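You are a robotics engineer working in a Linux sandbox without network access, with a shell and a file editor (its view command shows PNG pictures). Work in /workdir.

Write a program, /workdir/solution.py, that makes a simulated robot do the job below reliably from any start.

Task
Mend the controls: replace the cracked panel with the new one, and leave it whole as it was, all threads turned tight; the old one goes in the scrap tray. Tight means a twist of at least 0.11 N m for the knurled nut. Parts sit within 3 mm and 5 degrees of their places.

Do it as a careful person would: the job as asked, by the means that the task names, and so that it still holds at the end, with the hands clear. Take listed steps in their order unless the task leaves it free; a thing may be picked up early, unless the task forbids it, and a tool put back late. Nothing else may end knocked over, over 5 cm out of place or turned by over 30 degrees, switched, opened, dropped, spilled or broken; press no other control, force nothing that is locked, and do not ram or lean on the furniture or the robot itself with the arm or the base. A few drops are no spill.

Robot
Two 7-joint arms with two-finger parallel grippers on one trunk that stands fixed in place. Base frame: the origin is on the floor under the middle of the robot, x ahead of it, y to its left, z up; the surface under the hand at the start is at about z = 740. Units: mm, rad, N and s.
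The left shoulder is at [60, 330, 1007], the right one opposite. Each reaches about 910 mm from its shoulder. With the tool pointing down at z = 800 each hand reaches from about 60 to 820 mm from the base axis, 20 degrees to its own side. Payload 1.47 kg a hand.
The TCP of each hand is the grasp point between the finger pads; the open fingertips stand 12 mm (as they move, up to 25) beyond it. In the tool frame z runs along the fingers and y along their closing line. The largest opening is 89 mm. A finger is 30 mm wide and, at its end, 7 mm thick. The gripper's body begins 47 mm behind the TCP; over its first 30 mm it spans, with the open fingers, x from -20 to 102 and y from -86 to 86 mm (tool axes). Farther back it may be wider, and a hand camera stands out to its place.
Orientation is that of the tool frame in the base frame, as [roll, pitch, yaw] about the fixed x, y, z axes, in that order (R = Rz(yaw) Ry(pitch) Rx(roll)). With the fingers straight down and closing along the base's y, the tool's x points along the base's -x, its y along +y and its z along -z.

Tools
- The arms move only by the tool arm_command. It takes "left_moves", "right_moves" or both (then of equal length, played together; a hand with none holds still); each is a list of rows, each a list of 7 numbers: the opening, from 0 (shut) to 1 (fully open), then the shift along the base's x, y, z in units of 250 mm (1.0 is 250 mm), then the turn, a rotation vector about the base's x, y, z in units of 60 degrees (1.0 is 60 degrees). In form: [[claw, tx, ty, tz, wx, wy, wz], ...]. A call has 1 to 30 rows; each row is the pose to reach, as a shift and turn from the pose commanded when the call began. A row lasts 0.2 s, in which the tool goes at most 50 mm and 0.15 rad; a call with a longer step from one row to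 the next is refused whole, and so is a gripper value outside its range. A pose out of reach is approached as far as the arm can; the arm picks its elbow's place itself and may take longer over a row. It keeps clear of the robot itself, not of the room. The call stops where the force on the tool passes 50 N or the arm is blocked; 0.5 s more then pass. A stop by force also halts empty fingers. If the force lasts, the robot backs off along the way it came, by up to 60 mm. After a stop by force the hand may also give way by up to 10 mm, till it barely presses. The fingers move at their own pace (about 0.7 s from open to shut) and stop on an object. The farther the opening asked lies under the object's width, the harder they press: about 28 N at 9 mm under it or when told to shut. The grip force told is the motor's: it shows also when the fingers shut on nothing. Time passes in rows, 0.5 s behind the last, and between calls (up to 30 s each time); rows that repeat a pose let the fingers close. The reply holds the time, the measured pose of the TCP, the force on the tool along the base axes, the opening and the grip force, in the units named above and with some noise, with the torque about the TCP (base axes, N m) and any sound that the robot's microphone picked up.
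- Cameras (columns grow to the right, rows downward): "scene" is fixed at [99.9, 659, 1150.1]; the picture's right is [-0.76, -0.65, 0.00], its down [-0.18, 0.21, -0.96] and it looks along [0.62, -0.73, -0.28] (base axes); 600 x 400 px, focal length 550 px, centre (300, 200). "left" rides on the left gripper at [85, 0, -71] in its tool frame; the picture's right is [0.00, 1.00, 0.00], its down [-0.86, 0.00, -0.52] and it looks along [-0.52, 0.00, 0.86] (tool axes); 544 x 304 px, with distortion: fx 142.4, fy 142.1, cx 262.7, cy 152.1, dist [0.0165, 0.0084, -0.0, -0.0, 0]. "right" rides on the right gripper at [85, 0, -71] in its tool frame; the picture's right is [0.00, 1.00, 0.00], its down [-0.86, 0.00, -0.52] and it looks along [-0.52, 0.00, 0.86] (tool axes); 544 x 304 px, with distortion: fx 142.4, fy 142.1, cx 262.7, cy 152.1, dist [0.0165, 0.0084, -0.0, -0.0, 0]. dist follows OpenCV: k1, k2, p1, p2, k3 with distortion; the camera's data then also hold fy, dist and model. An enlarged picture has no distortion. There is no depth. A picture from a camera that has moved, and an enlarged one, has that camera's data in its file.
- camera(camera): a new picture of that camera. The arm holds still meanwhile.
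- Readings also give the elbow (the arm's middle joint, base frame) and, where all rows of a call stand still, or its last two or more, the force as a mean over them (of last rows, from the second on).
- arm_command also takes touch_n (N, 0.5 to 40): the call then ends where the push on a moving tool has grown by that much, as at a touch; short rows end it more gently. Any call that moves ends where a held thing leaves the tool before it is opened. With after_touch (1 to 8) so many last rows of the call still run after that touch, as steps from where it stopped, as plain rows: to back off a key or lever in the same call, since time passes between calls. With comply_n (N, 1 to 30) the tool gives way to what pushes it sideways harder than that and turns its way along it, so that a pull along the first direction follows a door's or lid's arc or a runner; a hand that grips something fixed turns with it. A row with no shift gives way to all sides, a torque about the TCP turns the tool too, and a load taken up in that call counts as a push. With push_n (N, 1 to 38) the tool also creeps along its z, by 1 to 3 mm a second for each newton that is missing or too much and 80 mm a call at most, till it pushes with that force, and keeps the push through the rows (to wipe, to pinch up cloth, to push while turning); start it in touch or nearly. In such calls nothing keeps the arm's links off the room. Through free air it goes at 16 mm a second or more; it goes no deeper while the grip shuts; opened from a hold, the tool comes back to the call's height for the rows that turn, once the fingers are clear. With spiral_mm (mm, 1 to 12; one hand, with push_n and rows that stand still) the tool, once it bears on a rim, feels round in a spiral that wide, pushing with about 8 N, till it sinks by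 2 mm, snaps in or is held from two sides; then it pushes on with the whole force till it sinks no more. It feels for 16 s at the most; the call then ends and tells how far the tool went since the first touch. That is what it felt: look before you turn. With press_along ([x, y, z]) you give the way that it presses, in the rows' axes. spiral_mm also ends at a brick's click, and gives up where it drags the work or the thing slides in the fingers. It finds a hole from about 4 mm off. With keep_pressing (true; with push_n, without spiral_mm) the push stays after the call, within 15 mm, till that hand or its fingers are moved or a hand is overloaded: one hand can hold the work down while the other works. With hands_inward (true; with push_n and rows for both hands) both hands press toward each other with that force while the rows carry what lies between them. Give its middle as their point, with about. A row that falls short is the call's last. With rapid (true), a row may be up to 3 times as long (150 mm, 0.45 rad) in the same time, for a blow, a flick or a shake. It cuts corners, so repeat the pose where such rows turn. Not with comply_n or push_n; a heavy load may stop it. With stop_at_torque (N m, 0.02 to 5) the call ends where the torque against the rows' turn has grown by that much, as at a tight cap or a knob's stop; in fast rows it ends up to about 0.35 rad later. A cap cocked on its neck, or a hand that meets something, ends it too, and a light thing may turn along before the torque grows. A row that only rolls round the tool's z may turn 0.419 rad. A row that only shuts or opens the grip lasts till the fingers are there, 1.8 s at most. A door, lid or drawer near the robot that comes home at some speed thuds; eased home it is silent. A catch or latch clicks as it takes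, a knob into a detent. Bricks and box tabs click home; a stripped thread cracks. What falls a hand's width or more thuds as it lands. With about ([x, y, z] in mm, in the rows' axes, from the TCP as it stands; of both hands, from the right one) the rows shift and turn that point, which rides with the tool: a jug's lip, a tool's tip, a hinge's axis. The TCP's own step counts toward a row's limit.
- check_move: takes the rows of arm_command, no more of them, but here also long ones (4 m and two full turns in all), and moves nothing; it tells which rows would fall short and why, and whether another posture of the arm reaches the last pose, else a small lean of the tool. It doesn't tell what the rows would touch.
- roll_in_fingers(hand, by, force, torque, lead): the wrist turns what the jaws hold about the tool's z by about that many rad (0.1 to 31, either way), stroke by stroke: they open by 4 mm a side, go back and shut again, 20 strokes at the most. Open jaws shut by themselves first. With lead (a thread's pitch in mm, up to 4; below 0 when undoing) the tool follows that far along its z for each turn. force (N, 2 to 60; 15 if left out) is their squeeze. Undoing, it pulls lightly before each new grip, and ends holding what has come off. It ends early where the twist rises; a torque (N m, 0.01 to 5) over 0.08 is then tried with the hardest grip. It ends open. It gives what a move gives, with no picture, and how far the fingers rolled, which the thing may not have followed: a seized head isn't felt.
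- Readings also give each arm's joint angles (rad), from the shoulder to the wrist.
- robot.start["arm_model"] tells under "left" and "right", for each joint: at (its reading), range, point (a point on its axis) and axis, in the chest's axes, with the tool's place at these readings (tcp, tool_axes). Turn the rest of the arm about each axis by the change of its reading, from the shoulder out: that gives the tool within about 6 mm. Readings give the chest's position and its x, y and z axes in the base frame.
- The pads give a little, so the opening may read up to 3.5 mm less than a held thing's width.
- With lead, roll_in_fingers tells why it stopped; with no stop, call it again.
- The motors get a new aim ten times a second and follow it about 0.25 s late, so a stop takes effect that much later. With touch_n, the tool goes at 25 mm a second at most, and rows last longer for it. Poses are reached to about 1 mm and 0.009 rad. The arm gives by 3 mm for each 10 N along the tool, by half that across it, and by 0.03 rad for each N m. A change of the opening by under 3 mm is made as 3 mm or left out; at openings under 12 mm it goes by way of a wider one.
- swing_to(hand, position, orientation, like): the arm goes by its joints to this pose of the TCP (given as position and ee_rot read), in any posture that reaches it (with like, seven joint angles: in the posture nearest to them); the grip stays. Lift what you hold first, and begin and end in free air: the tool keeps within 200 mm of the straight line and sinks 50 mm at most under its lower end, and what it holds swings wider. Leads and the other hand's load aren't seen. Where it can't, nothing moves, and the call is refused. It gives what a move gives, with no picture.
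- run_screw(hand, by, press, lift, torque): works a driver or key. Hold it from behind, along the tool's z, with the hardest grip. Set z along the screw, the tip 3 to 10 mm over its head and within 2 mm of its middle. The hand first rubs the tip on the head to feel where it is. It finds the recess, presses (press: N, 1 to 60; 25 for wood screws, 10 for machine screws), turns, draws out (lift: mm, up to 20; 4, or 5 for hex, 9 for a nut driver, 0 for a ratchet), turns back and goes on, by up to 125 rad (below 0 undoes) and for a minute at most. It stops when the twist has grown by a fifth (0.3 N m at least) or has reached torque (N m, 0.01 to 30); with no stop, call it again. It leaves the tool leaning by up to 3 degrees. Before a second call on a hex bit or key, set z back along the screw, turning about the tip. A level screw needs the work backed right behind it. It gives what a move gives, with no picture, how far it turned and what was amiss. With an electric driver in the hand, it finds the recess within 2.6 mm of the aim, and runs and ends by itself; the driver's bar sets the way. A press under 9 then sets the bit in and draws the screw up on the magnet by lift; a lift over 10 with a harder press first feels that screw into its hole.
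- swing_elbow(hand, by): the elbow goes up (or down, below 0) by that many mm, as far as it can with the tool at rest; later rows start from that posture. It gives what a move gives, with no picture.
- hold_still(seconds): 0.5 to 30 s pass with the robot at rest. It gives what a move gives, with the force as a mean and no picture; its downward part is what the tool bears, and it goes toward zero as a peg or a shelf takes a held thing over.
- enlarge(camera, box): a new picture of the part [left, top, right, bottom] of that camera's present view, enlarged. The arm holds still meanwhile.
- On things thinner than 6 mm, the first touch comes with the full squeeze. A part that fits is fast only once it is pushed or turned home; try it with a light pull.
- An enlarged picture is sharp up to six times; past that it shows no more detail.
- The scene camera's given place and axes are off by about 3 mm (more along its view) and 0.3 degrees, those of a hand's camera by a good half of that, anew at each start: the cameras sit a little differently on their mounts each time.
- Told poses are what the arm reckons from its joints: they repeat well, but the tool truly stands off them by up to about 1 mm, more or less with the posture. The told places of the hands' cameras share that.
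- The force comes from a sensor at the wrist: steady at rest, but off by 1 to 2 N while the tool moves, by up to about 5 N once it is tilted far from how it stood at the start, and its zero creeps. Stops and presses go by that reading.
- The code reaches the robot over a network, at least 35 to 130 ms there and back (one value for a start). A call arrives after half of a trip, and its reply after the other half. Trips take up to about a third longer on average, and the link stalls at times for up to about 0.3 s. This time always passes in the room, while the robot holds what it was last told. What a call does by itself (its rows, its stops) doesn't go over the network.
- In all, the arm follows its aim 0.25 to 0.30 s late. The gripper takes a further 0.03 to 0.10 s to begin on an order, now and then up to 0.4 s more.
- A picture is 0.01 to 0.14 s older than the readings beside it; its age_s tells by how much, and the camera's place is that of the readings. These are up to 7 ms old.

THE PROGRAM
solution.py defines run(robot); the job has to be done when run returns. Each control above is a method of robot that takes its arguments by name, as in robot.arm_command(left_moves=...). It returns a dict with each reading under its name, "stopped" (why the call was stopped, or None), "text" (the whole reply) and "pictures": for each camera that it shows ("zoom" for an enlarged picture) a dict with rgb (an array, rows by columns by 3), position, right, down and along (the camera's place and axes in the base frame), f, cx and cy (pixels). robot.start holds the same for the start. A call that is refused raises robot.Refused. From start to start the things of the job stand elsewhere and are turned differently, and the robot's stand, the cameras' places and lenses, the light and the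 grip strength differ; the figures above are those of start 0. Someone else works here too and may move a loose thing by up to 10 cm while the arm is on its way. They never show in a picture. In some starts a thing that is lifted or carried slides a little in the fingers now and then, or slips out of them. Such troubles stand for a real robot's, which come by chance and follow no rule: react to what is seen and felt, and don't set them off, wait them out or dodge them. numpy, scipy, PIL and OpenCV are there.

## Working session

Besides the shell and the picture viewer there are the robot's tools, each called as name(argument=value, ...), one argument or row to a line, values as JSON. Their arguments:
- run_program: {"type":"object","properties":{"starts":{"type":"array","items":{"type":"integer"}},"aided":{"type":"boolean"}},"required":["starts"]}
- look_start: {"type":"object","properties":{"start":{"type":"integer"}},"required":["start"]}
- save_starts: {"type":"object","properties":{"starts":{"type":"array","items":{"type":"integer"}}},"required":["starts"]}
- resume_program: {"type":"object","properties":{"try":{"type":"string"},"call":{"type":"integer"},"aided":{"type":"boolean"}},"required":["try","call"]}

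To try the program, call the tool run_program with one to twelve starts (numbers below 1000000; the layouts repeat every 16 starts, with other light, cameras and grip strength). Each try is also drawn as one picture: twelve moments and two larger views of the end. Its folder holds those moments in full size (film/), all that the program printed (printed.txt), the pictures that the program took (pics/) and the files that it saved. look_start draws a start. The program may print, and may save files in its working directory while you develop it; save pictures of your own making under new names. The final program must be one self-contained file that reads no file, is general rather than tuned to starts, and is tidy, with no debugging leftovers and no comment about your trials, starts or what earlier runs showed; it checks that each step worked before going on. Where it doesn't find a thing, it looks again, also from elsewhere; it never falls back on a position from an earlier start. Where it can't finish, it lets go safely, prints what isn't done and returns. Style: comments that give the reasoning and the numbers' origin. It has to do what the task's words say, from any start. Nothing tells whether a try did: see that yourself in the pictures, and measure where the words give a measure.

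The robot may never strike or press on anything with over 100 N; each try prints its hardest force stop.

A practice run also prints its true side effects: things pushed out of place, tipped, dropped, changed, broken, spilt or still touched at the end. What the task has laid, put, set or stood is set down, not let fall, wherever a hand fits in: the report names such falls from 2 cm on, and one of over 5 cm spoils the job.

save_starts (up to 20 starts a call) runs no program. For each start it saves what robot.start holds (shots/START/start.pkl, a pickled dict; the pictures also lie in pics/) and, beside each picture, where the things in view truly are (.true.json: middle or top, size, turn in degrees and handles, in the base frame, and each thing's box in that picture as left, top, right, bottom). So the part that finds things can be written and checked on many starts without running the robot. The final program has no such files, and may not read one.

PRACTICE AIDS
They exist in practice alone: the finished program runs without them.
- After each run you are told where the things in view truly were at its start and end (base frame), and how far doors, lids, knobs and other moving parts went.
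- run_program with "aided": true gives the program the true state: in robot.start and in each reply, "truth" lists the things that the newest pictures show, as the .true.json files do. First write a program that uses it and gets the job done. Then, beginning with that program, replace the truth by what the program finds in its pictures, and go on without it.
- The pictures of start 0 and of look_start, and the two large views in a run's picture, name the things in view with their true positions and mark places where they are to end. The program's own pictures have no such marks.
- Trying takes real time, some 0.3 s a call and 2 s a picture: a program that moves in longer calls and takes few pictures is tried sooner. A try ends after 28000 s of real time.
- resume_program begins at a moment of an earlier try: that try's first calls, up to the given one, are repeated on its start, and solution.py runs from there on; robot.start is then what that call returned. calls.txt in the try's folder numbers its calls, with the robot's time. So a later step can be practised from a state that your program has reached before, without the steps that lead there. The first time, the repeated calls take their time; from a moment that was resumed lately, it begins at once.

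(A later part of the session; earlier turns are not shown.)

```bash
cd /workdir && cat src/a_head.py src/b_vision.py
```

```text
"""Replace the guitar's cracked control panel.

Order of work, the leaflet's steps backwards and then forwards: pull off the two
knobs and the switch tip, undo the three nuts, lay the cracked panel in the scrap
tray, lower the new panel over the posts, turn the nuts tight, and press knobs
and tip on till they click.  Loose parts wait on the bench meanwhile.

Units: mm, N, N m, rad.  Everything is located in the hand cameras' pictures.
"""
from collections import namedtuple

import cv2
import numpy as np
from scipy.optimize import least_squares
from scipy.spatial.transform import Rotation

# ---- The parts, as measured in close pictures and by touch --------------------
BENCH_Z = 740.0                      # as told; replaced by the height that is felt
BODY_H = 40.0                        # guitar's top over the bench
PANEL_L, PANEL_W, PANEL_H = 160.0, 42.0, 8.0
REST_H = 10.0                        # the new panel waits on two bars this high
HOLES = np.array([-54.0, 6.0, 56.0])  # from the panel's middle: knob, knob, switch
HOLE_R = 4.5
TRAY_L, TRAY_W, TRAY_H, TRAY_FLOOR = 210.0, 95.0, 25.0, 4.0
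# Heights over the guitar's top: the thread ends where a cap's foot sits when home.
THREAD_TOP, SHAFT_TOP = 16.0, 28.0
SHAFT_R = [2.95, 2.95, 2.2]
PITCH = 1.25
KNOB_DISC_R = 7.53                   # a knob bears a bright disc on its black top
# `grip` is the TCP's height over a held part's foot: the fingertips end 1 mm
# short of a nut's foot and 2.6 mm short of a cap's.
Kind = namedtuple("Kind", "name width height grip")
KNOB = Kind("knob", 22.8, 18.0, 28.0)
TIP = Kind("switch tip", 12.4, 21.0, 28.0)
NUT = Kind("nut", 16.2, 6.0, 26.4)
CAPS = [KNOB, KNOB, TIP]

# ---- The robot ----------------------------------------------------------------
FULL_GAP = 88.8
FINGER_HALF_WIDTH = 15.0
# The fingers swing on links: how far the tips stand beyond the TCP at each opening.
TIP_GAPS = [0.0, 12.0, 23.0, 30.0, 42.0, 60.0, 88.8]
TIP_LENGTHS = [24.3, 25.3, 25.4, 25.0, 23.8, 21.2, 12.4]
# From the arm model: the wrist lies 247 behind the TCP and 76 off the tool's axis,
# and at most 649 from the shoulder; a nearly straight elbow tracks badly.
WRIST_BACK, WRIST_SIDE, WRIST_REACH = 247.0, 76.0, 630.0
UP = np.array([0.0, 0.0, 1.0])


class Unfinished(Exception):
    """The job cannot go on."""


class Lost(Exception):
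    """What the fingers held is no longer in them."""


def tip_length(gap):
    return float(np.interp(gap, TIP_GAPS, TIP_LENGTHS))


def heading(angle):
    return np.array([np.cos(angle), np.sin(angle), 0.0])


def bearing(vector):
    return float(np.arctan2(vector[1], vector[0]))


def wrap(angle):
    return (angle + np.pi) % (2 * np.pi) - np.pi


def at(point, z):
    return np.array([point[0], point[1], z], float)


def apart(a, b):
    """Distance as seen from above."""
    return float(np.hypot(a[0] - b[0], a[1] - b[1]))


def tool_axes(yaw, lean=0.0):
    """Fingers down.  heading(yaw) points away from the hand's camera, the jaws
    close across it, and a lean takes the wrist that way."""
    return Rotation.from_euler("yz", [lean, yaw]).as_matrix() @ np.diag([-1.0, 1.0, -1.0])


# ---- Pictures -----------------------------------------------------------------
class View:
    """A picture with its camera; `mount` corrects the told place and axes."""

    def __init__(self, picture, mount=np.zeros(6), grey=np.ones(3)):
        self.picture = picture
        told = np.array([picture["right"], picture["down"], picture["along"]], float)
        self.eye = np.array(picture["position"], float) + mount[:3] @ told
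        self.axes = Rotation.from_rotvec(mount[3:]).as_matrix() @ told
        self.grey = np.asarray(grey, np.float32)

    def rgb(self):
        """Colours relative to the bench's grey, which takes out light and cast."""
        return self.picture["rgb"].astype(np.float32) / self.grey

    def slopes(self, around):
        """Relative change of each colour per mm, along the columns and along the rows."""
        size = self.pixel_size(around)
        smooth = cv2.GaussianBlur(np.log(self.rgb() + 0.25), (0, 0), max(0.8, BLUR / size))
        return [np.ascontiguousarray(slope / size) for slope in np.gradient(smooth, axis=(1, 0))]

    def project(self, points):
        lens = self.picture
        local = (np.asarray(points, float) - self.eye) @ self.axes.T
        xy = local[..., :2] / np.maximum(local[..., 2:], 1.0)
        if lens.get("dist") is not None:
            r2 = (xy ** 2).sum(-1, keepdims=True)
            xy = xy * (1 + lens["dist"][0] * r2 + lens["dist"][1] * r2 ** 2)
        return xy * [lens["f"], lens.get("fy", lens["f"])] + [lens["cx"] - 0.5, lens["cy"] - 0.5]

    def pixel_size(self, point):
        return float((np.asarray(point) - self.eye) @ self.axes[2]) / self.picture["f"]

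    def sample(self, points, *images):
        """Values of each image where a 2-D array of points shows; 0 outside of it."""
        uv = np.clip(self.project(points), -9.0, 9000.0).astype(np.float32)
        return [cv2.remap(image, uv, None, cv2.INTER_LINEAR) for image in images]


class Plan:
    """A view redrawn to scale from above, true for what lies at the centre's height."""

    def __init__(self, view, centre, half, scale):
        steps = np.arange(-round(half / scale), round(half / scale) + 1) * scale
        x, y = np.meshgrid(centre[0] + steps, centre[1] + steps)
        self.points = np.dstack([x, y, np.full_like(x, centre[2])])
        self.scale = scale
        self.rgb, = view.sample(self.points, view.rgb())
        r, g, b = np.moveaxis(self.rgb + 0.02, 2, 0)
        self.bright = self.rgb.mean(2)
        lit = self.bright > 0.35
        neutral = (abs(np.log(r / g)) < 0.17) & (abs(np.log(b / g)) < 0.17)
        # The limits lie about halfway between the colours of the things.
        self.teal = lit & (g > 1.45 * r) & (b > 1.3 * r)
        self.tan = lit & (g > 1.3 * b) & (r > g) & (r < 1.5 * g)
        self.orange = lit & (r > 1.55 * g) & (g > 1.6 * b)
        self.red = lit & (r > 1.7 * g) & (g < 1.4 * b)
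        self.neutral = neutral & lit
        self.bench = neutral & (self.bright > 0.55) & (self.bright < 1.3)

    def round_kernel(self, diameter):
        size = 2 * int(diameter / self.scale / 2) + 1
        return cv2.getStructuringElement(cv2.MORPH_ELLIPSE, (size, size))

    def bars(self, mask, bridge, length, width, slack):
        """Patches of about that size, with gaps up to `bridge` closed:
        (middle, direction, patch) of each, the best fitting first."""
        closed = cv2.morphologyEx(mask.astype(np.uint8), cv2.MORPH_CLOSE, self.round_kernel(bridge))
        count, labels = cv2.connectedComponents(closed)
        found = []
        for label in range(1, count):
            patch = labels == label
            if patch.sum() * self.scale ** 2 < 0.3 * length * width:
                continue
            corners = self.points[patch][:, :2].astype(np.float32)
            middle, sides, degrees = cv2.minAreaRect(corners)
            misfit = max(abs(max(sides) - length), abs(min(sides) - width))
            if misfit < slack:
                direction = np.radians(degrees + (90 if sides[1] > sides[0] else 0))
                found.append((misfit, at(middle, self.points[0, 0, 2]), direction, patch))
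        return [item[1:] for item in sorted(found, key=lambda item: item[0])]

    def share_around(self, patch, mask):
        ring = cv2.dilate(patch.astype(np.uint8), self.round_kernel(24)).astype(bool) & ~patch
        return mask[ring].mean()


def bench_grey(picture, hand):
    """The bench fills most of what a hand's camera sees under the hand."""
    pixels = Plan(View(picture), at(hand, BENCH_Z), 250, 5).rgb.reshape(-1, 3)
    high, low = pixels.max(1), pixels.min(1)
    return np.median(pixels[(high > 50) & (low > 0.62 * high)], axis=0)


def find_old_panel(view, around, bench):
    """The tan panel on the teal body: its middle and the direction of the switch."""
    plan = Plan(view, at(around, bench + BODY_H + PANEL_H), 450, 2.0)
    for middle, direction, patch in plan.bars(plan.tan, 26, PANEL_L, PANEL_W, 25):
        near = cv2.dilate(patch.astype(np.uint8), plan.round_kernel(40)).astype(bool)
        tip = plan.points[near & plan.orange]
        if plan.share_around(patch, plan.teal) > 0.4 and len(tip) >= 5:
            if (np.median(tip, axis=0) - middle) @ heading(direction) < 0:
                direction += np.pi
            return middle, direction
    return None


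def find_tray(view, around, bench, half=450):
    plan = Plan(view, at(around, bench + TRAY_H), half, 2.0)
    for middle, direction, _ in plan.bars(plan.red, 12, TRAY_L, TRAY_W, 22):
        return middle, direction
    return None


def find_white_panel(view, around, half=450):
    """Rough middle and direction (either way round); `around` gives its top's height."""
    plan = Plan(view, around, half, 2.0)
    # It is 1.3 to 1.8 times as bright as the bench, by shadows and overexposure.
    for level in (1.4, 1.3, 1.2, 1.55, 1.1):
        for middle, direction, _ in plan.bars(plan.neutral & (plan.bright > level), 14, PANEL_L, PANEL_W, 18):
            return middle, direction
    return None
```

```bash
cd /workdir && cat src/bb_outline.py src/c_arm.py
```

```text
# ---- Outlines: rows of point, tangent, outward direction and sign ---------------
# The sign is +1 where the inside is brighter, -1 where darker, and 0 where it may
# be either, as on metal.
def circle(radius, height, sign=0, middle=0.0, spread=np.pi, count=36):
    """An arc around the upright, `spread` to either side of the bearing `middle`."""
    angles = middle + spread * (np.arange(count) * 2 + 1 - count) / count
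    outward = np.array([heading(angle) for angle in angles])
    return np.c_[outward * radius + UP * height, np.cross(UP, outward), outward, np.full(count, sign)]


def near_arc(radius, height, sight, count=14):
    return circle(radius, height, 0, bearing(-sight), 1.2, count)


def far_arc(radius, height, sight, count=14):
    return circle(radius, height, 0, bearing(sight), 1.2, count)


def flanks(radius, low, high, sight, count=8):
    """The two straight edges that an upright cylinder shows."""
    sides = [heading(bearing(sight) + turn) for turn in (np.pi / 2, -np.pi / 2)]
    return np.array([[*(side * radius + UP * height), *UP, *side, 0]
                     for side in sides for height in np.linspace(low, high, count)])


def dome(radius, height, sight):
    """The upper half of what a ball with its centre at that height shows."""
    sight = sight / np.linalg.norm(sight)
    side = heading(bearing(sight) - np.pi / 2)
    outward = [side * np.cos(angle) + np.cross(side, sight) * np.sin(angle) for angle in np.linspace(0, np.pi, 24)]
    return np.array([[*(UP * height + radius * out), *np.cross(sight, out), *out, 0] for out in outward])


def placed(outline, shift, turn=np.zeros(3)):
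    vectors = Rotation.from_rotvec(turn).apply(outline[:, :9].reshape(-1, 3)).reshape(-1, 9)
    return np.c_[vectors[:, :3] + shift, vectors[:, 3:], outline[:, 9]]


def part_outline(kind, sight):
    """A knob, tip or nut with its foot at the origin, seen along `sight`."""
    if kind is KNOB:
        return np.r_[circle(KNOB_DISC_R, KNOB.height, +1), near_arc(11.1, 0.0, sight),
                     far_arc(10.1, 17.0, sight)]
    if kind is TIP:
        return np.r_[dome(6.0, TIP.height - 6.0, sight), flanks(6.0, 2, 13, sight, 6), near_arc(6.0, 0.0, sight)]
    return np.r_[circle(8.1, NUT.height), circle(4.1, NUT.height, count=24), near_arc(8.2, 0.0, sight, 18)]


def post_outline(index, sight, cap_on, nut_on):
    if cap_on:
        return placed(part_outline(CAPS[index], sight), UP * THREAD_TOP)
    radius = SHAFT_R[index]
    shaft = np.r_[circle(radius - 1.05, SHAFT_TOP, count=20), flanks(radius, 18, 26.5, sight),
                  circle(radius, SHAFT_TOP - 1, count=20)]
    if nut_on:
        top = PANEL_H + NUT.height
        return np.r_[shaft, circle(8.1, top, count=24), near_arc(4.1, top, sight, 10)]
    return np.r_[shaft, flanks(3.9, 9, 15, sight, 6), near_arc(4.0, PANEL_H, sight, 10)]


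def rounded_box(length, width, radius, height):
    """The edge of a level rectangle with round corners, its length along x."""
    x, y = length / 2 - radius, width / 2 - radius
    corners = [placed(circle(radius, height, 0, np.arctan2(sy, sx), np.pi / 4, 8), [sx * x, sy * y, 0])
               for sx in (1, -1) for sy in (1, -1)]
    sides = [[along, side * width / 2, height, 1, 0, 0, 0, side, 0, 0]
             for side in (1, -1) for along in np.linspace(-x, x, 20)]
    ends = [[end * length / 2, along, height, 0, 1, 0, end, 0, 0, 0]
            for end in (1, -1) for along in np.arange(-y, y, 4.0)]
    return np.concatenate(corners + [sides + ends])


def holes_outline():
    return np.concatenate([placed(circle(HOLE_R, PANEL_H, -1, count=28), [hole, 0, 0]) for hole in HOLES])


def edge_share(view, slopes, outline, places):
    """For each place, how much of the outline lies on edges that run its way (-1 to 1).

    Edges across the outline count against it, so that knurls and grain give nothing,
    and strength saturates, so that glints don't outvote shape.
    """
    points, tangents, outward, signs = outline[:, :3], outline[:, 3:6], outline[:, 6:9], outline[:, 9]
    there = places.mean(0) + points
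    uv = view.project(there)
    along = view.project(there + 0.1 * tangents) - uv
    normals = along[:, ::-1] * [1, -1] / np.linalg.norm(along, axis=1, keepdims=True)
    normals *= np.sign(((view.project(there + 0.1 * outward) - uv) * normals).sum(1))[:, None]
    nu, nv = normals.T[..., None].astype(np.float32)
    shares = []
    for batch in np.array_split(places, len(places) // 2000 + 1):
        du, dv = view.sample(batch[:, None] + points, *slopes)
        outwards, lengthwise = du * nu + dv * nv, du * nv - dv * nu
        edge, cross = (np.sqrt((values ** 2).mean(-1)) for values in (outwards, lengthwise))
        directed = np.where(signs == 0, edge, -signs * outwards.mean(-1))
        shares.append(((directed - CROSS * cross) / (np.hypot(edge, cross) + KNEE)).mean(1))
    return np.concatenate(shares)


def match(view, outline, guess, slides, hinge=np.zeros(3)):
    """Fit an outline whose origin is near `guess`.  It may shift by each vector of
    `slides` and turn by the rotation vector `hinge`, at the most and either way.

    Returns the origin's best place, the angle turned and the edge_share() there.
    """
    slopes = view.slopes(guess)
    pivot = outline[:, :3].mean(0)
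    centred = placed(outline, -pivot)
    uv = view.project(guess + outline[:, :3])
    extremes = [placed(centred, slide) for slide in slides] + [placed(centred, 0.0, hinge)]
    # How far each freedom moves the outline in the picture, in mm: that sets its steps.
    travels = [np.linalg.norm(view.project(guess + pivot + extreme[:, :3]) - uv, axis=1).max()
               * view.pixel_size(guess) + 1e-9 for extreme in extremes]
    best = np.zeros(len(travels))
    for window, step in ((np.inf, 0.45), (0.45, 0.15), (0.1, 0.05)):
        counts = [int(min(travel, window) / step + 0.5) for travel in travels]
        *shifts, turns = [share + np.arange(-count, count + 1) * step / travel
                          for share, count, travel in zip(best, counts, travels)]
        shifts = np.stack(np.meshgrid(*shifts), -1).reshape(-1, len(slides))
        places = guess + pivot + shifts @ np.array(slides)
        scores = np.array([edge_share(view, slopes, placed(centred, 0.0, turn * hinge), places) for turn in turns])
        turn, shift = np.unravel_index(scores.argmax(), scores.shape)
        best = np.r_[shifts[shift], turns[turn]]
    origin = places[shift] - Rotation.from_rotvec(best[-1] * hinge).apply(pivot)
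    return origin, float(best[-1] * np.linalg.norm(hinge)), float(scores.max())


def level(span):
    return [np.array([span, 0.0, 0.0]), np.array([0.0, span, 0.0])]


BLUR, KNEE, CROSS = 0.25, 0.08, 1.0


def fit_line(places, stations):
    """Middle and direction of a line with these places at these stations along it,
    and the farthest that a place lies off."""
    places, stations = np.array(places), np.array(stations)
    direction = bearing((stations - stations.mean()) @ places)
    middle = places.mean(0) - stations.mean() * heading(direction)
    misfit = max(apart(place, middle + station * heading(direction)) for place, station in zip(places, stations))
    return middle, direction, misfit


def find_part(view, kind, foot, span):
    found, _, score = match(view, part_outline(kind, foot - view.eye), foot, level(span))
    return found, score


def find_posts(view, middle, direction, cap_on, nut_on, span=4.0, turn=0.04):
    offsets = [heading(direction) * hole for hole in HOLES]
    outline = np.concatenate([placed(post_outline(i, middle + offset + UP * 22 - view.eye, cap_on[i], nut_on[i]), offset)
                              for i, offset in enumerate(offsets)])
    middle, turned, score = match(view, outline, middle, level(span), UP * turn)
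    return middle, direction + turned, score


def find_held(view, kind, foot, axes):
    sight = foot + UP * kind.height / 2 - view.eye
    slides = [axes[:, 0] * 12, axes[:, 1] * 0.4, sight / np.linalg.norm(sight) * 8]
    return match(view, part_outline(kind, sight), foot, slides, axes[:, 1] * 0.5)

# ---- One arm ------------------------------------------------------------------
class Arm:
    """Every move is reckoned from the measured pose, so errors do not add up."""

    def __init__(self, robot, side):
        self.robot, self.side = robot, side
        self.sign = 1.0 if side == "left" else -1.0
        self.shoulder = np.array([60.0, 330.0 * self.sign, 1007.0])
        self.held_width = None
        self.read(robot.start)
        self.opening = FULL_GAP
        self.lean = 0.0
        picture = robot.start["pictures"][side]
        self.mount, self.grey = np.zeros(6), bench_grey(picture, self.position)
        self.lens = {key: value for key, value in picture.items() if key != "rgb"}
        self.lens_pose = (self.position, self.axes)

    def read(self, reply):
        self.position = np.array(reply[self.side + "_position"], float)
        self.axes = Rotation.from_euler("xyz", reply[self.side + "_ee_rot"]).as_matrix()
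        self.force = np.array(reply[self.side + "_force"], float)
        self.gap = float(reply[self.side + "_finger_gap"])
        self.last_joint = float(reply[self.side + "_joint angles"][6])
        self.yaw = bearing(self.axes[:, 1]) - np.pi / 2
        self.stopped = reply.get("stopped") or ""
        self.text = reply.get("text") or ""
        return reply

    def winding(self, position, yaw):
        """How far the last joint is wound there, 0 to 2 pi; it reads about 3.2 less."""
        return (self.sign * (yaw - bearing(position - self.shoulder))) % (2 * np.pi)

    def yaw_for(self, position, winding):
        return bearing(position - self.shoulder) + self.sign * winding

    def spare_reach(self, position, yaw, lean=0.0):
        """What is left of the arm's reach at this pose; below 0 where it can't go."""
        if abs(self.winding(position, yaw) - np.pi) > 2.8:
            return -np.inf
        along = tool_axes(yaw, lean)[:, 2]
        span = position - WRIST_BACK * along - self.shoulder
        axial = span @ along
        radial = np.linalg.norm(span - axial * along)
        return WRIST_REACH - np.hypot(radial - WRIST_SIDE, axial)

    def command(self, steps, **options):
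        """Play rows of (shift, rotation vector) at the present opening."""
        rows = [[self.opening / FULL_GAP, *map(float, np.r_[np.divide(shift, 250.0), np.divide(turn, np.pi / 3)])]
                for shift, turn in steps]
        self.read(self.robot.arm_command(**{self.side + "_moves": rows}, **options))
        # The pads give by up to 3.5 mm.
        if self.held_width and self.gap < self.held_width - 4.5:
            self.held_width = None
            raise Lost()

    def glide(self, position, yaw, lean, gain):
        """That share of a straight move; the turn goes the way the last joint allows."""
        turn = wrap(yaw - self.yaw)
        if abs(turn) > 0.1:
            wound = self.last_joint + 3.2
            wound += wrap(self.winding(self.position, self.yaw) - wound)
            swing = wrap(bearing(position - self.shoulder) - bearing(self.position - self.shoulder))
            turn = self.sign * (self.winding(position, yaw) - wound) + swing
        tilt = Rotation.from_matrix(tool_axes(yaw - turn, lean) @ self.axes.T).as_rotvec()
        shift = position - self.position
        # A row may go 50 mm and 0.15 rad, and 22 such rows turn by less than pi.
        count = int(max(np.linalg.norm(shift) / 40, np.hypot(turn, np.linalg.norm(tilt)) / 0.135)) + 1
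        steps = [(shift * share, (Rotation.from_rotvec(UP * turn * share) * Rotation.from_rotvec(tilt * share)).as_rotvec())
                 for share in gain * np.arange(1, min(count, 22) + 1) / count]
        # Rows at rest let the arm settle: a picture is older than the readings.
        self.command(steps + steps[-1:] * 3)

    def move(self, position, yaw=None, lean=None, within=2.5):
        """Go through free air, and correct until the TCP is there: a pose out of reach
        falls short without a word, and the joints stick and then overshoot, which
        is why small errors are corrected by half."""
        yaw = self.yaw if yaw is None else yaw
        self.lean = self.lean if lean is None else lean
        for attempt in range(7):
            error = position - self.position
            miss = np.linalg.norm(error * [1.0, 1.0, 0.6])
            slant = Rotation.from_matrix(tool_axes(yaw, self.lean) @ self.axes.T).magnitude()
            if miss < within and slant < 0.007 + within / 200:
                return
            if attempt < 6:
                self.glide(position, yaw, self.lean, 0.55 if miss < 1.5 and slant < 0.02 else 1.0)
            if self.stopped and "left the tool" not in self.stopped:
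                raise Unfinished(f"the {self.side} arm was stopped: {self.stopped}")
        if miss > within + 2.5 or slant > 0.05:
            raise Unfinished(f"the {self.side} arm does not get to {np.round(position)}")

    def shift(self, offset, stride, rest=0, **options):
        """A straight shift in contact or near it, with `rest` rows standing still after it."""
        count = int(np.clip(np.ceil(np.linalg.norm(offset) / stride), 1, 30 - rest))
        shares = np.minimum(np.arange(1, count + rest + 1) / count, 1.0)
        self.command([(np.multiply(offset, share), np.zeros(3)) for share in shares], **options)

    def feel_down(self, z, force=2.5, stride=1.0):
        """Sink towards that height; tells whether something was touched on the way."""
        self.shift(UP * (z - self.position[2]), stride, touch_n=force)
        return bool(self.stopped)

    def set_gap(self, gap, **options):
        self.held_width = None
        self.opening = float(min(gap, FULL_GAP))
        self.shift(np.zeros(3), 1.0, rest=2, **options)

    def grasp(self, width, **options):
        """Shut the jaws; tells whether they hold something of that width."""
        self.set_gap(0.0, **options)
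        if -3.5 < self.gap - width < 2.5:
            self.held_width = width
        return self.held_width is not None

    def roll(self, by, **options):
        self.held_width = None
        reply = self.read(self.robot.roll_in_fingers(hand=self.side, by=float(by), **options))
        self.opening = 0.0 if "still held" in self.stopped else self.gap
        return abs(float(reply["fingers rolled"]))

    def look(self):
        reply = self.robot.camera(camera=self.side)
        return View(reply["pictures"][self.side], self.mount, self.grey)

    def look_at(self, points, margin):
        """An enlarged picture of these points with that many mm around them."""
        position, axes = self.lens_pose
        carry = self.axes @ axes.T
        now = {key: carry @ self.lens[key] for key in ("right", "down", "along")}
        now["position"] = self.position + carry @ (self.lens["position"] - position)
        view = View({**self.lens, **now, "dist": None}, self.mount)
        uv = view.project(points)
        pad = np.array([[margin / max(view.pixel_size(point), 0.1)] for point in points])
        low, high = (uv - pad).min(0), (uv + pad).max(0)
        # The camera's own proportions, at six times at the most: more adds no detail.
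        frame = np.array([544.0, 304.0])
        size = frame * np.clip(((high - low) / frame).max(), 1 / 6, 1.0)
        corner = np.clip((low + high - size) / 2, 0.0, frame - size)
        box = [int(round(value)) for value in (*corner, *(corner + size))]
        reply = self.robot.enlarge(camera=self.side, box=box)
        return View(reply["pictures"]["zoom"], self.mount, self.grey)
```

```bash
cd /workdir && cat src/d_job.py
```

```text
# ---- The job ------------------------------------------------------------------
class Job:
    def __init__(self, robot):
        self.left, self.right = Arm(robot, "left"), Arm(robot, "right")
        self.bench = BENCH_Z
        self.middle, self.direction = None, None   # of the panel's seat on the guitar
        self.cap_on, self.nut_on = [True] * 3, [True] * 3
        self.parked = {}                           # (kind, post) -> where its foot stands
        self.overview = None

    def post(self, index, height=0.0):
        return self.middle + heading(self.direction) * HOLES[index] + UP * height

    def overhead(self, point):
        """The TCP's place for looking and travelling: a held cap clears the others by 20."""
        return at(point, self.bench + 125.0)

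    def work_yaw(self):
        """Jaws closing along the row of posts, with the last joint well inside its range."""
        yaws = (self.direction + np.pi / 2, self.direction - np.pi / 2)
        return min(yaws, key=lambda yaw: abs(self.left.winding(self.middle, yaw) - np.pi))

    def retire(self, arm):
        arm.move(at(arm.position, max(arm.position[2], self.bench + 200)), within=10)
        place = np.array([300.0, 480.0 * arm.sign, 1050.0])
        arm.move(place, arm.yaw_for(place, 1.6), 0.0, within=10)

    def survey(self):
        arm = self.left
        place = np.array([540.0, 30.0, 1000.0])
        arm.move(place, arm.yaw_for(place, 0.56), 0.0, within=10)
        view = self.overview = arm.look()
        self.middle, self.direction = find_old_panel(view, place, self.bench)
        self.middle = at(self.middle, self.bench + BODY_H)
        self.tray = find_tray(view, place, self.bench)
        self.spare = find_white_panel(view, at(place, self.bench + REST_H + PANEL_H))

    def free_spot(self, near):
        plan = Plan(self.overview, at(near, self.bench), 300, 4.0)
        clear = cv2.distanceTransform(plan.bench.astype(np.uint8), cv2.DIST_L2, 5) * plan.scale > 50
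        for other in self.parked.values():
            clear &= np.linalg.norm(plan.points - other, axis=2) > 70
        for index in range(3):
            clear &= np.linalg.norm((plan.points - self.post(index))[..., :2], axis=2) > 125
        spots = plan.points[clear]
        for spot in spots[np.argsort(np.linalg.norm(spots - at(near, self.bench), axis=1))]:
            if self.left.spare_reach(spot, self.work_yaw()) > 30:
                return spot
        raise Unfinished("no free place on the bench")

    def parking(self, index):
        front = heading(self.direction + np.pi / 2)
        front *= np.sign(front @ (self.left.shoulder - self.middle))
        return self.free_spot(self.post(index) + 135 * front)

    def feel_bench(self):
        arm = self.left
        spot = self.parking(1)
        arm.set_gap(30)
        arm.move(self.overhead(spot), self.work_yaw())
        length = tip_length(arm.gap)
        arm.move(spot + UP * (length + 12))
        if not arm.feel_down(spot[2] + length - 12, 2.0):
            raise Unfinished("the bench is not felt")
        self.bench = arm.position[2] - length
        self.middle = at(self.middle, self.bench + BODY_H)
        arm.move(self.overhead(spot))

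    def calibrate(self):
        arm = self.left
        arm.set_gap(FULL_GAP)
        feet = [self.post(index, THREAD_TOP) for index in (0, 1)]
        sightings = []
        for winding, height in ((0.65, 180), (0.65, 110), (2.2, 110), (3.75, 180), (3.75, 110), (5.3, 110)):
            place = at(np.mean(feet, axis=0), self.bench + height)
            arm.move(place, arm.yaw_for(place, winding))
            view = arm.look_at([foot + UP * KNOB.height for foot in feet], 20)
            for index in (0, 1):
                foot, _, score = match(view, circle(KNOB_DISC_R, KNOB.height, +1), feet[index], level(9))
                if score > 0.5:
                    feet[index] = foot
                    sightings.append((view.picture, index, view.project(foot + UP * KNOB.height)))
        top_z = self.bench + BODY_H + THREAD_TOP + KNOB.height

        def misfit(unknown):
            tops = unknown[6:].reshape(2, 3)
            views = [(View(picture, unknown[:6]), tops[index], uv) for picture, index, uv in sightings]
            seen = [(view.project(top) - uv) * view.pixel_size(top) / 0.15 for view, top, uv in views]
            return np.r_[np.ravel(seen), unknown[:3] / 1.7, unknown[3:6] / 0.003, (tops[:, 2] - top_z) / 0.3]

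        start = np.r_[arm.mount, at(feet[0], top_z), at(feet[1], top_z)]
        fit = least_squares(misfit, start, x_scale=np.r_[np.ones(3), np.full(3, 0.002), np.ones(6)])
        arm.mount = fit.x[:6]
        middle, self.direction, off = fit_line(fit.x[6:].reshape(2, 3), HOLES[:2])
        self.middle = at(middle, self.bench + BODY_H)
        note("calibrated", arm.mount, len(sightings), fit.cost, off, self.bench)
        arm.move(self.overhead(self.middle), self.work_yaw())

    def locate_posts(self, index):
        arm = self.left
        arm.move(self.overhead(self.post(index)), self.work_yaw(), 0.0)
        view = arm.look_at([self.post(i, h) for i in range(3) for h in (8, 30)], 14)
        middle, direction, score = find_posts(view, self.middle, self.direction, self.cap_on, self.nut_on)
        note("posts", (middle - self.middle)[:2], direction - self.direction, score, cap_on=list(self.cap_on), nut_on=list(self.nut_on), middle=self.middle, direction=self.direction)
        if score < 0.3:
            raise Unfinished("posts not seen")
        self.middle, self.direction = middle, direction
        return view

    def locate_part(self, key):
        arm, kind = self.left, key[0]
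        foot = self.parked[key]
        foot = cheat(self, kind, foot)
        arm.move(at(arm.position, self.bench + 125))
        arm.move(self.overhead(foot), self.work_yaw())
        arm.set_gap(kind.width + 30)
        arm.move(foot + UP * 75)
        view = arm.look_at([foot + UP * kind.height / 2], 25)
        found, score = find_part(view, kind, foot, 12)
        note("part", kind.name, (found - foot)[:2], score, foot=foot)
        return found

    def in_hand(self, kind):
        arm = self.left
        foot = arm.position + arm.axes[:, 2] * kind.grip
        view = arm.look_at([foot + UP * kind.height / 2, foot - UP * 25], 15)
        found, _, score = match(view, part_outline(kind, foot - view.eye), foot, [arm.axes[:, 0] * 8, arm.axes[:, 1] * 0.5])
        free, tilt, free_score = find_held(view, kind, foot, arm.axes)
        note("held", kind.name, (found - foot) @ arm.axes, score, (free - foot) @ arm.axes, np.degrees(tilt), free_score, foot=foot)
        return arm.axes[:, 0] * ((found - foot) @ arm.axes[:, 0])

    def reach_for(self, kind, foot, clear):
        """Open jaws around a standing part, at the height for gripping it."""
        arm = self.left
        arm.set_gap(kind.width + 14)
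        arm.move(foot + UP * (clear + 29), within=0.8)
        if arm.feel_down(foot[2] + kind.grip + 1, 4.0, 4.0):
            raise Unfinished(f"the fingers met something above the {kind.name}")
        arm.move(foot + UP * kind.grip, within=0.5)

    def park(self, kind, index):
        arm = self.left
        spot = self.parking(index)
        arm.move(self.overhead(arm.position))
        arm.move(self.overhead(spot), self.work_yaw())
        self.in_hand(kind)
        arm.move(spot + UP * (kind.grip + 10))
        if not arm.feel_down(spot[2] + kind.grip - 8, 2.0):
            raise Unfinished("no touch")
        note("set down", kind.name, arm.position - spot)
        self.parked[kind, index] = at(arm.position, self.bench)
        arm.set_gap(kind.width + 14)
        arm.move(self.overhead(arm.position))

    def pull_cap(self, index):
        arm, kind = self.left, CAPS[index]
        self.locate_posts(index)
        self.reach_for(kind, self.post(index, THREAD_TOP), kind.height)
        if not arm.grasp(kind.width):
            raise Unfinished("no cap")
        arm.shift(UP * 18, 2.0)
        self.cap_on[index] = False
        self.park(kind, index)

    def undo_nut(self, index):
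        arm = self.left
        self.locate_posts(index)
        self.reach_for(NUT, self.post(index, PANEL_H), SHAFT_TOP - PANEL_H)
        for _ in range(5):
            arm.roll(-31, lead=-PITCH, force=25, torque=0.5)
            if "still held" in arm.stopped:
                break
            arm.move(at(self.post(index), arm.position[2]), within=0.8)
        else:
            raise Unfinished("nut stays")
        arm.held_width = NUT.width
        arm.shift(UP * 18, 2.0)
        self.nut_on[index] = False
        self.park(NUT, index)

    def panel_pose(self, middle, direction, grip):
        """TCP, yaw and lean for holding a panel whose underside's middle is there."""
        station, lean, end = grip
        yaw = direction if end > 0 else direction + np.pi
        tips = middle + heading(direction) * station + UP * (1.0 + FINGER_HALF_WIDTH * np.sin(abs(lean)))
        return tips - tool_axes(yaw, lean)[:, 2] * tip_length(PANEL_W), yaw, lean

    def plan_grip(self, arm, places):
        """The least awkward grip with which the arm reaches a panel at all these places."""
        grips = [(station, np.radians(lean), end) for station in (0, 15, -15, 30, -30, 40, -40)
                 for lean in (0, 5, -5, 10, -10, 15, -15) for end in (1, -1)]
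        for grip in sorted(grips, key=lambda grip: abs(grip[0]) / 4 + abs(np.degrees(grip[1]))):
            poses = [self.panel_pose(middle + UP * lift, direction, grip) for middle, direction in places for lift in (0, 70)]
            if min(arm.spare_reach(*pose) for pose in poses) > 0:
                return grip
        return None

    def scrap_old_panel(self):
        self.locate_posts(1)
        self.retire(self.left)
        arm = self.right
        tray = at(self.tray[0], self.bench + TRAY_FLOOR)
        way = self.tray[1] + np.pi * (np.cos(self.tray[1]) < 0)
        grip = self.plan_grip(arm, [(self.middle, self.direction), (tray, way)])
        note("grip", grip)
        place, yaw, lean = self.panel_pose(self.middle, self.direction, grip)
        arm.set_gap(PANEL_W + 13)
        arm.move(at(place, self.bench + 200), yaw, lean, within=10)
        arm.move(place + UP * 45)
        arm.look_at([self.post(i, 8) for i in range(3)], 30)
        arm.move(place + UP * 12, within=0.5)
        if arm.feel_down(place[2] + 1, 4.0, 3.0):
            raise Unfinished("met something")
        arm.move(place, within=0.4)
        if not arm.grasp(PANEL_W, comply_n=2):
            raise Unfinished("no panel")
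        arm.shift(UP * 34, 2.0, comply_n=2)
        arm.move(place + UP * 70)
        arm.look_at([self.post(i, h) for i in range(3) for h in (0, 78)], 30)
        place, yaw, lean = self.panel_pose(tray, way, grip)
        arm.move(at(place, arm.position[2]), yaw, lean)
        arm.look()
        tray, way = cheat_tray(self, tray, way)
        place, yaw, lean = self.panel_pose(tray, way, grip)
        arm.move(at(place, arm.position[2]), yaw, lean)
        arm.move(place + UP * 34)
        arm.feel_down(place[2] + 10, 3.0, 4.0)
        arm.feel_down(place[2] - 8, 3.0)
        note("tray", arm.position - place)
        arm.set_gap(PANEL_W + 12)
        arm.move(at(arm.position, self.bench + 160))
        arm.look()
        self.retire(arm)

    def locate_holes(self, view, middle, direction, span):
        middle, turned, score = match(view, placed(holes_outline(), 0.0, UP * direction), middle, level(span), UP * 0.06)
        return middle, direction + turned, 0, score

    def fit_new_panel(self):
        arm = self.left
        arm.move(at(self.middle, self.bench + 220), self.work_yaw(), within=10)
        self.locate_posts(1)
        middle, direction = at(self.spare[0], self.bench + REST_H), self.spare[1] + np.pi * (np.cos(self.spare[1]) > 0)
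        for _ in range(2):
            grip = self.plan_grip(arm, [(middle, direction), (self.middle, self.direction)])
            note("grip", grip)
            place, yaw, lean = self.panel_pose(middle, direction, grip)
            arm.set_gap(PANEL_W + 13)
            arm.move(at(place, self.bench + 150), yaw, lean)
            view = arm.look_at([middle + heading(direction) * s for s in (-70, 70)], 30)
            middle, direction = cheat_panel(self, middle, direction)
            middle, direction, off, scores = self.locate_holes(view, middle, direction, 6)
            note("holes", middle, direction, off, scores)
        place, yaw, lean = self.panel_pose(middle, direction, grip)
        arm.move(place + UP * 14, yaw, lean, within=0.5)
        if arm.feel_down(place[2] + 1, 4.0, 3.0):
            raise Unfinished("met something")
        arm.move(place, within=0.4)
        if not arm.grasp(PANEL_W):
            raise Unfinished("no panel")
        arm.shift(UP * 20, 4.0)
        seat, yaw, lean = self.panel_pose(self.middle, self.direction, grip)
        arm.move(at(place, seat[2] + 55))
        arm.move(seat + UP * 55, yaw, lean)
        arm.move(seat + UP * 36, yaw, lean, within=0.5)
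        held = self.middle + arm.position - seat
        view = arm.look_at([held + heading(self.direction) * s for s in (-60, 60)], 25)
        middle, direction, off, scores = self.locate_holes(view, held, self.direction + wrap(arm.yaw - yaw), 4)
        note("holes in hand", middle - held, direction - self.direction, off, scores)
        turn = wrap(self.direction - direction)
        target = self.middle + Rotation.from_rotvec(UP * turn).apply(arm.position - middle)
        arm.move(target + UP * 31, arm.yaw + turn, within=0.4)
        arm.feel_down(target[2] + 12, 3.0)
        note("panel 1", arm.position - target, arm.force, arm.stopped)
        arm.feel_down(target[2] - 5, 3.0)
        note("panel 2", arm.position - target, arm.force, arm.stopped)
        if arm.position[2] - target[2] > 2:
            arm.shift(np.zeros(3), 1, rest=8, push_n=8, spiral_mm=3, press_along=[0, 0, -1])
            note("panel 3", arm.position - target, arm.force, arm.stopped)
        arm.set_gap(PANEL_W + 12)
        arm.move(self.overhead(arm.position))

    def fetch(self, kind, index):
        arm = self.left
        foot = self.locate_part((kind, index))
        self.reach_for(kind, foot, kind.height)
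        if not arm.grasp(kind.width):
            raise Unfinished("no part")
        del self.parked[kind, index]
        arm.move(self.overhead(foot))
        self.locate_posts(index)
        offset = self.in_hand(kind)
        return self.post(index, THREAD_TOP) + UP * kind.grip - offset

    def fit_nut(self, index):
        arm = self.left
        seat = self.fetch(NUT, index)
        arm.move(seat + UP * (SHAFT_TOP - THREAD_TOP + 3), within=0.4)
        arm.feel_down(seat[2] - 4, 2.5)
        note("nut on", arm.position - seat, arm.force, arm.stopped)
        if arm.position[2] - seat[2] > 3:
            arm.shift(np.zeros(3), 1, rest=8, push_n=6, spiral_mm=3)
            note("nut spiral", arm.position - seat, arm.force, arm.stopped)
        arm.set_gap(NUT.width + 9)
        rolled = -2.0
        for _ in range(4):
            height = np.clip(THREAD_TOP - rolled * PITCH / (2 * np.pi), PANEL_H + 0.8, THREAD_TOP)
            arm.move(self.post(index, height + NUT.grip + 0.5), within=0.6)
            rolled += arm.roll(min(31, max(42 - rolled, 5)), lead=PITCH, force=20, torque=0.16)
            if arm.stopped:
                break
        note("nut rolled", arm.position - seat, rolled, arm.stopped)
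        arm.move(self.post(index, PANEL_H + NUT.grip + 0.8), within=0.6)
        rolled = arm.roll(2, force=30, torque=0.16)
        note("nut tight", arm.position - seat, rolled, arm.stopped)
        self.nut_on[index] = True
        arm.move(self.overhead(arm.position))

    def fit_cap(self, index):
        arm, kind = self.left, CAPS[index]
        seat = self.fetch(kind, index)
        arm.move(seat + UP * (SHAFT_TOP - THREAD_TOP + 3), within=0.4)
        arm.feel_down(seat[2] - 2, 4.0)
        note("cap on", arm.position - seat, arm.force, arm.stopped)
        if arm.position[2] - seat[2] > 9:
            arm.shift(np.zeros(3), 1, rest=10, push_n=12, spiral_mm=3)
            note("cap spiral", arm.position - seat, arm.force, arm.stopped)
        arm.shift(np.zeros(3), 1, rest=8, push_n=20, comply_n=2)
        note("cap pushed", arm.position - seat, arm.force, "snap" in arm.text)
        self.cap_on[index] = True
        arm.set_gap(kind.width + 14)
        arm.move(self.overhead(arm.position))
        if True:
            top = self.post(index, THREAD_TOP + kind.height + tip_length(0))
            arm.set_gap(0)
            arm.move(top + UP * 14, self.work_yaw(), within=0.8)
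            arm.feel_down(top[2] - 4, 3.0)
            note("cap top", arm.position - top, arm.force, arm.stopped)
            if arm.position[2] - top[2] > 0.8:
                arm.shift(np.zeros(3), 1, rest=8, push_n=28, comply_n=2)
                note("cap pressed", arm.position - top, arm.force, "snap" in arm.text)
            arm.move(self.overhead(arm.position))

    def steps(self):
        return [("prepare", lambda: (self.retire(self.right), self.survey(), self.feel_bench(), self.calibrate())),
                *[(f"pull cap {i}", lambda i=i: self.pull_cap(i)) for i in range(3)],
                *[(f"undo nut {i}", lambda i=i: self.undo_nut(i)) for i in range(3)],
                ("scrap", self.scrap_old_panel), ("new panel", self.fit_new_panel),
                *[(f"fit nut {i}", lambda i=i: self.fit_nut(i)) for i in range(3)],
                *[(f"fit cap {i}", lambda i=i: self.fit_cap(i)) for i in range(3)],
                ("clear", lambda: (self.locate_posts(1), self.retire(self.left)))]


def run(robot):
    job = Job(robot)
    for name, step in job.steps():
        step()
```

```bash
cd /workdir && cat src/z_dev.py build.py lg.py tr.py dist.py ov.py
```

```text
# ======== DEV ONLY ========
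import pickle, traceback, time, base64
np.set_printoptions(precision=2, suppress=True, linewidth=220)
LOG, TXT, DEV = [], [], {"n": 0, "truth": [], "clock": 0}
def fmt(v):
    if isinstance(v, (list, tuple)): return "[" + " ".join(fmt(x) for x in v) + "]"
    if isinstance(v, float): return f"{v:.3f}" if abs(v) < 1 else f"{v:.2f}"
    return str(v)
def note(tag, *a, **k):
    TXT.append(f"#{DEV['n']} ** {tag} " + " ".join(fmt(x) for x in a))
    LOG.append(dict(note=tag, n=DEV["n"], a=a, k=k))
class Spy:
    def __init__(s, robot):
        s.robot, s.start, s.Refused = robot, robot.start, robot.Refused
    def __getattr__(s, name):
        def call(**k):
            r = getattr(s.robot, name)(**k)
            DEV["n"] += 1; DEV["clock"] = r.get("clock")
            if "truth" in r: DEV["truth"] = r["truth"]
            side = k.get("hand") or k.get("camera") or ("left" if "left_moves" in k else "right")
            if name in ("camera", "enlarge"):
                TXT.append(f"#{DEV['n']} {name} {k}")
                LOG.append(dict(call=name, n=DEV["n"], side=side, opts=k, reply={a: b for a, b in r.items() if a not in ("pictures", "text")}))
                return r
            rows = k.get(side + "_moves")
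            opts = {a: b for a, b in k.items() if not a.endswith("_moves") and a not in ("hand", "camera")}
            extra = [l for l in r["text"].split("\n") if not l.startswith(("left_", "right_", "left joints", "right joints", "chest", "clock", "stopped", "truth")) and name not in ("camera", "enlarge")]
            R = Rotation.from_euler("xyz", r[side + "_ee_rot"]).as_matrix()
            TXT.append(f"#{DEV['n']} {r.get('clock')} {name[:4]} {side[0]} {len(rows) if rows else ''} {np.array(rows[-1][1:4]) * 250 if rows else ''} {opts or ''} p={np.array(r[side + '_position'])} yaw={np.degrees(wrap(bearing(R[:, 1]) - np.pi / 2)):.1f} t={(R[:2, 2] * 1000).round()} f={np.array(r[side + '_force'])} gap={r[side + '_finger_gap']} {(r['stopped'] or '')[:130]} {str(extra)[:260] if extra else ''}")
            LOG.append(dict(call=name, n=DEV["n"], side=side, opts=opts, reply={a: b for a, b in r.items() if a not in ("pictures", "text")}))
            return r
        return call
def things(name):
    return [t for t in DEV["truth"] if name in t["name"] and "centre" in t]
def cheat(job, kind, foot):
    return foot
def cheat_tray(job, tray, way):
    t = things("scrap tray")
    if not t: return tray, way
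    a = np.radians(t[0]["yaw"] + 90); a += np.pi * (np.cos(a - way) < 0)
    note("tray truth", np.array(t[0]["centre"]) - tray)
    return at(t[0]["centre"], tray[2]), a
def cheat_panel(job, middle, direction):
    t = things("new panel")
    if not t: return middle, direction
    note("panel truth", np.array(t[0]["centre"]) - middle)
    return at(t[0]["centre"], middle[2]), np.radians(t[0]["yaw"]) + np.pi
def snapshot(job):
    keep = lambda o: {k: v for k, v in o.__dict__.items() if k not in ("robot", "left", "right")}
    return pickle.dumps(plain((keep(job), keep(job.left), keep(job.right))))
def plain(o):
    if isinstance(o, Kind): return ("__kind", o.name)
    if isinstance(o, View): return ("__view", o.__dict__)
    if isinstance(o, dict): return {plain(k): plain(v) for k, v in o.items()}
    if type(o) in (list, tuple): return type(o)(plain(x) for x in o)
    return o
def rich(o):
    if type(o) is tuple and len(o) == 2 and isinstance(o[0], str) and o[0] == "__kind": return {k.name: k for k in (KNOB, TIP, NUT)}[o[1]]
    if type(o) is tuple and len(o) == 2 and isinstance(o[0], str) and o[0] == "__view":
        v = View.__new__(View); v.__dict__.update(o[1]); return v
    if isinstance(o, dict): return {rich(k): rich(v) for k, v in o.items()}
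    if type(o) in (list, tuple): return type(o)(rich(x) for x in o)
    return o
def run(robot):
    spy = Spy(robot); name = "init"; snaps = {}
    try:
        if RESUME:
            first, DEV["n"], blob = RESUME
            job = Job.__new__(Job); job.left, job.right = Arm.__new__(Arm), Arm.__new__(Arm)
            for o, d in zip((job, job.left, job.right), rich(pickle.loads(base64.b64decode(blob)))): o.__dict__.update(d)
            job.left.robot = job.right.robot = job.robot = spy
        else:
            first, job = None, Job(spy)
        steps = job.steps()
        if first: steps = steps[[n for n, _ in steps].index(first):]
        for name, step in steps:
            TXT.append(f"#{DEV['n']} ==== {name}"); snaps[name] = (DEV["n"], snapshot(job))
            if name == STOP: break
            step()
            open("log.txt", "w").write("\n".join(TXT))
        print("DEV done", name, DEV["n"], DEV["clock"])
    except Exception as e:
        TXT.append(traceback.format_exc()); print("DEV FAIL", name, DEV["n"], repr(e)[:200])
        try:
            spy.camera(camera="left"); spy.camera(camera="scene")
        except Exception: pass
    open("log.txt", "w").write("\n".join(TXT))
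    pickle.dump(dict(log=plain(LOG), snaps=snaps), open("log.pkl", "wb"))
import sys,glob,pickle,base64,re
# build.py final | dev [stop=STEP] [resume=RUN:STEP]
src=''.join(open(f).read() for f in sorted(glob.glob('src/[a-y]*_*.py')))
opt=dict(a.split('=',1) for a in sys.argv[2:])
if sys.argv[1]=='final':
    src=''.join(l for l in src.splitlines(True) if not l.lstrip().startswith('note('))
else:
    res=None
    if 'resume' in opt:
        run,step=opt['resume'].split(':')
        n,blob=pickle.load(open(glob.glob(f'runs/{run}/**/log.pkl',recursive=True)[0],'rb'))['snaps'][step]
        res=(step,n,base64.b64encode(blob).decode()); print('resume call',n)
    src+=open('src/z_dev.py').read()+f'\nSTOP={opt.get("stop")!r}\nRESUME={res!r}\n'
    if 'extra' in opt: src+=open(opt['extra']).read()
open('solution.py','w').write(src); compile(src,'s','exec'); print(len(src.splitlines()),'lines')
import sys,re
# lg.py RUN [from [to]] : compact log; with 'n' only notes and stops
run=sys.argv[1]; a=[x for x in sys.argv[2:] if x.isdigit()]; notes='n' in sys.argv[2:]
lo=int(a[0]) if a else 0; hi=int(a[1]) if len(a)>1 else 10**9
for l in open(f'runs/{run}/log.txt').read().split('\n'):
    m=re.match(r'#(\d+) ',l)
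    if m and not lo<=int(m.group(1))<=hi: continue
    if notes and m and not ('**' in l or '====' in l or 'left the tool' in l or 'heard' in l or ' roll ' in l): continue
    l=re.sub(r'\s+',' ',l); l=re.sub(r'\[ ','[',l); l=re.sub(r' \]',']',l); l=re.sub(r'(\d)\.(?=[ \]])',r'\1',l).replace("'",'').replace('arm_ ','')
    l=re.sub(r'stopped in row (\d+) \(\w+ hand\): the force on the tool changed.*?(\[|$)',r'TOUCH\1 \2',l)
    l=l.replace('the twist at the wrist rose to the torque asked for','TORQUE').replace('it has come off its thread and is still held','OFF').replace('fingers rolled','rolled')
    print(l[:230])
import sys,pickle,numpy as np
# tr.py RUN name lo hi : truth of matching things, printed when it changes
log=pickle.load(open(f'runs/{sys.argv[1]}/log.pkl','rb'))['log']; last=None
for e in log:
    if 'call' in e and int(sys.argv[3])<=e['n']<=int(sys.argv[4]):
        r=e['reply']; T=[(tuple(int(c) for c in t['centre']),int(t['yaw']),t['tilt']) for t in r.get('truth',[]) if sys.argv[2] in t['name'] and 'centre' in t]
        s=e['side'] if e['side']!='scene' else 'left'
        if T!=last: print(e['n'],e['call'][:4],r.get('clock'),r.get(s+'_position'),r.get(s+'_finger_gap'),T)
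        last=T
import sys,glob,pickle,numpy as np
from scipy.spatial.transform import Rotation
np.set_printoptions(precision=0,suppress=True)
for d in sorted(glob.glob(f'runs/{sys.argv[1]}_start*'),key=lambda s:int(s.split('start')[1])):
    log=pickle.load(open(d+'/log.pkl','rb'))['log']; out=[]; last={}; held={}
    for e in log:
        if 'call' not in e: continue
        r=e['reply']; T=[t for t in r.get('truth',[]) if 'centre' in t]
        if 'left the tool' in (r.get('stopped') or ''): out.append(f"#{e['n']} LEFT-TOOL")
        if 'left_position' not in r: continue
        for t in T:
            if t['name'] in('new panel','scrap tray','guitar body','panel rest','cracked panel'):
                c=np.array(t['centre']); p=last.get(t['name']); last[t['name']]=c
                near=min(np.linalg.norm(c-r[s+'_position']) if r[s+'_grasp_force']>5 else 999 for s in('left','right'))
                if p is not None and np.linalg.norm(c-p)>8 and near>70 and abs(c[2]-p[2])<3: out.append(f"#{e['n']} MOVED {t['name']} {c-p}")
        s=e['side']
        if r[s+'_grasp_force']>5 and r[s+'_finger_gap']>5 and T:
            R=Rotation.from_euler('xyz',r[s+'_ee_rot']).as_matrix(); P=np.array(r[s+'_position'])
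            w={'nut':16,'knob':22.8,'tip':12.4,'panel':42}
            C=[t for t in T if abs(w.get(t['name'].split()[-1],0)-r[s+'_finger_gap'])<2.5]
            if not C: continue
            t=min(C,key=lambda t:np.linalg.norm(t['centre']-P)); o=(t['centre']-P)@R
            if np.linalg.norm(o)>(60 if 'panel' in t['name'] else 30): continue
            h=held.get(s)
            if h is not None and (np.linalg.norm(o-h[0])>2.4 or abs(t['tilt']-h[1])>3) and 'push_n' not in e['opts']: out.append(f"#{e['n']} slide {t['name']} {o-h[0]} tilt {t['tilt']}")
            held[s]=(o,t['tilt'])
        else: held[s]=None
    print(d[5:],'; '.join(out))
import json,glob,pickle,sys
from PIL import Image
exec(''.join(open(f).read() for f in ['src/a_head.py','src/b_vision.py','src/bb_outline.py']))
np.set_printoptions(precision=2,suppress=True,linewidth=200)
def load(f):
    d=json.load(open(f[:-4]+'.json')); d['rgb']=np.array(Image.open(f).convert('RGB')); return d
class Run:
    def __init__(s,name):
        s.name=name; d=pickle.load(open(f'runs/{name}/log.pkl','rb')); s.log=d['log']; s.snaps=d['snaps']
        s.state=pickle.loads(list(s.snaps.values())[-1][1])
        s.calls=[e for e in s.log if e.get('call') in('camera','enlarge')]
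        fs=[f for f in sorted(glob.glob(f'runs/{name}/pics/*.png'),key=lambda f:int(f.split('/')[-1].split('_')[0])) if not f.split('/')[-1].startswith('000')]
        s.files={e['n']:f for e,f in zip(s.calls,fs)}; s.side={e['n']:e['side'] for e in s.calls}
    def view(s,n,mount=None):
        a=s.state[1 if s.side[n]!='right' else 2]
        return View(load(s.files[n]),a['mount'] if mount is None else mount,a['grey'])
    def notes(s,tag): return [e for e in s.log if e.get('note')==tag]
    def truth(s,n): return [e for e in s.log if e.get('call') and e['n']==n][0]['reply'].get('truth',[])
_match=match; DRAW=[]
def match(view,outline,guess,slides,hinge=np.zeros(3)):
    p,an,sc=_match(view,outline,guess,slides,hinge); DRAW.append((view,view.project(placed(outline,p,hinge/(np.linalg.norm(hinge)+1e-9)*an)[:,:3]))); return p,an,sc
KINDS={k.name:k for k in (KNOB,TIP,NUT)}
def pose(R,n,side='left'):
    r=[e for e in R.log if e.get('call') and e['n']<=n and side+'_position' in e['reply']][-1]['reply']
    return np.array(r[side+'_position']),Rotation.from_euler('xyz',r[side+'_ee_rot']).as_matrix()
def nearest(R,n,name,p):
    T=[t for t in R.truth(n) if name in t['name'] and 'centre' in t]
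    return min(T,key=lambda t:np.linalg.norm(t['centre']-p)) if T else None
def draw(view,scale=2):
    im=cv2.resize(view.picture['rgb'],None,fx=scale,fy=scale,interpolation=cv2.INTER_CUBIC)
    for v,uv in DRAW:
        if v is view:
            for u in uv: cv2.circle(im,tuple(int(round(x)) for x in (u+.5)*scale-.5),1,(255,0,255),-1)
    return im
def sheet(ims,n,out='tmp/a.png'):
    h=max(i.shape[0] for i in ims); w=max(i.shape[1] for i in ims); M=np.zeros((h*((len(ims)+n-1)//n),w*n,3),np.uint8)
    for k,i in enumerate(ims): M[k//n*h:k//n*h+i.shape[0],k%n*w:k%n*w+i.shape[1]]=i
    Image.fromarray(M).save(out)
```

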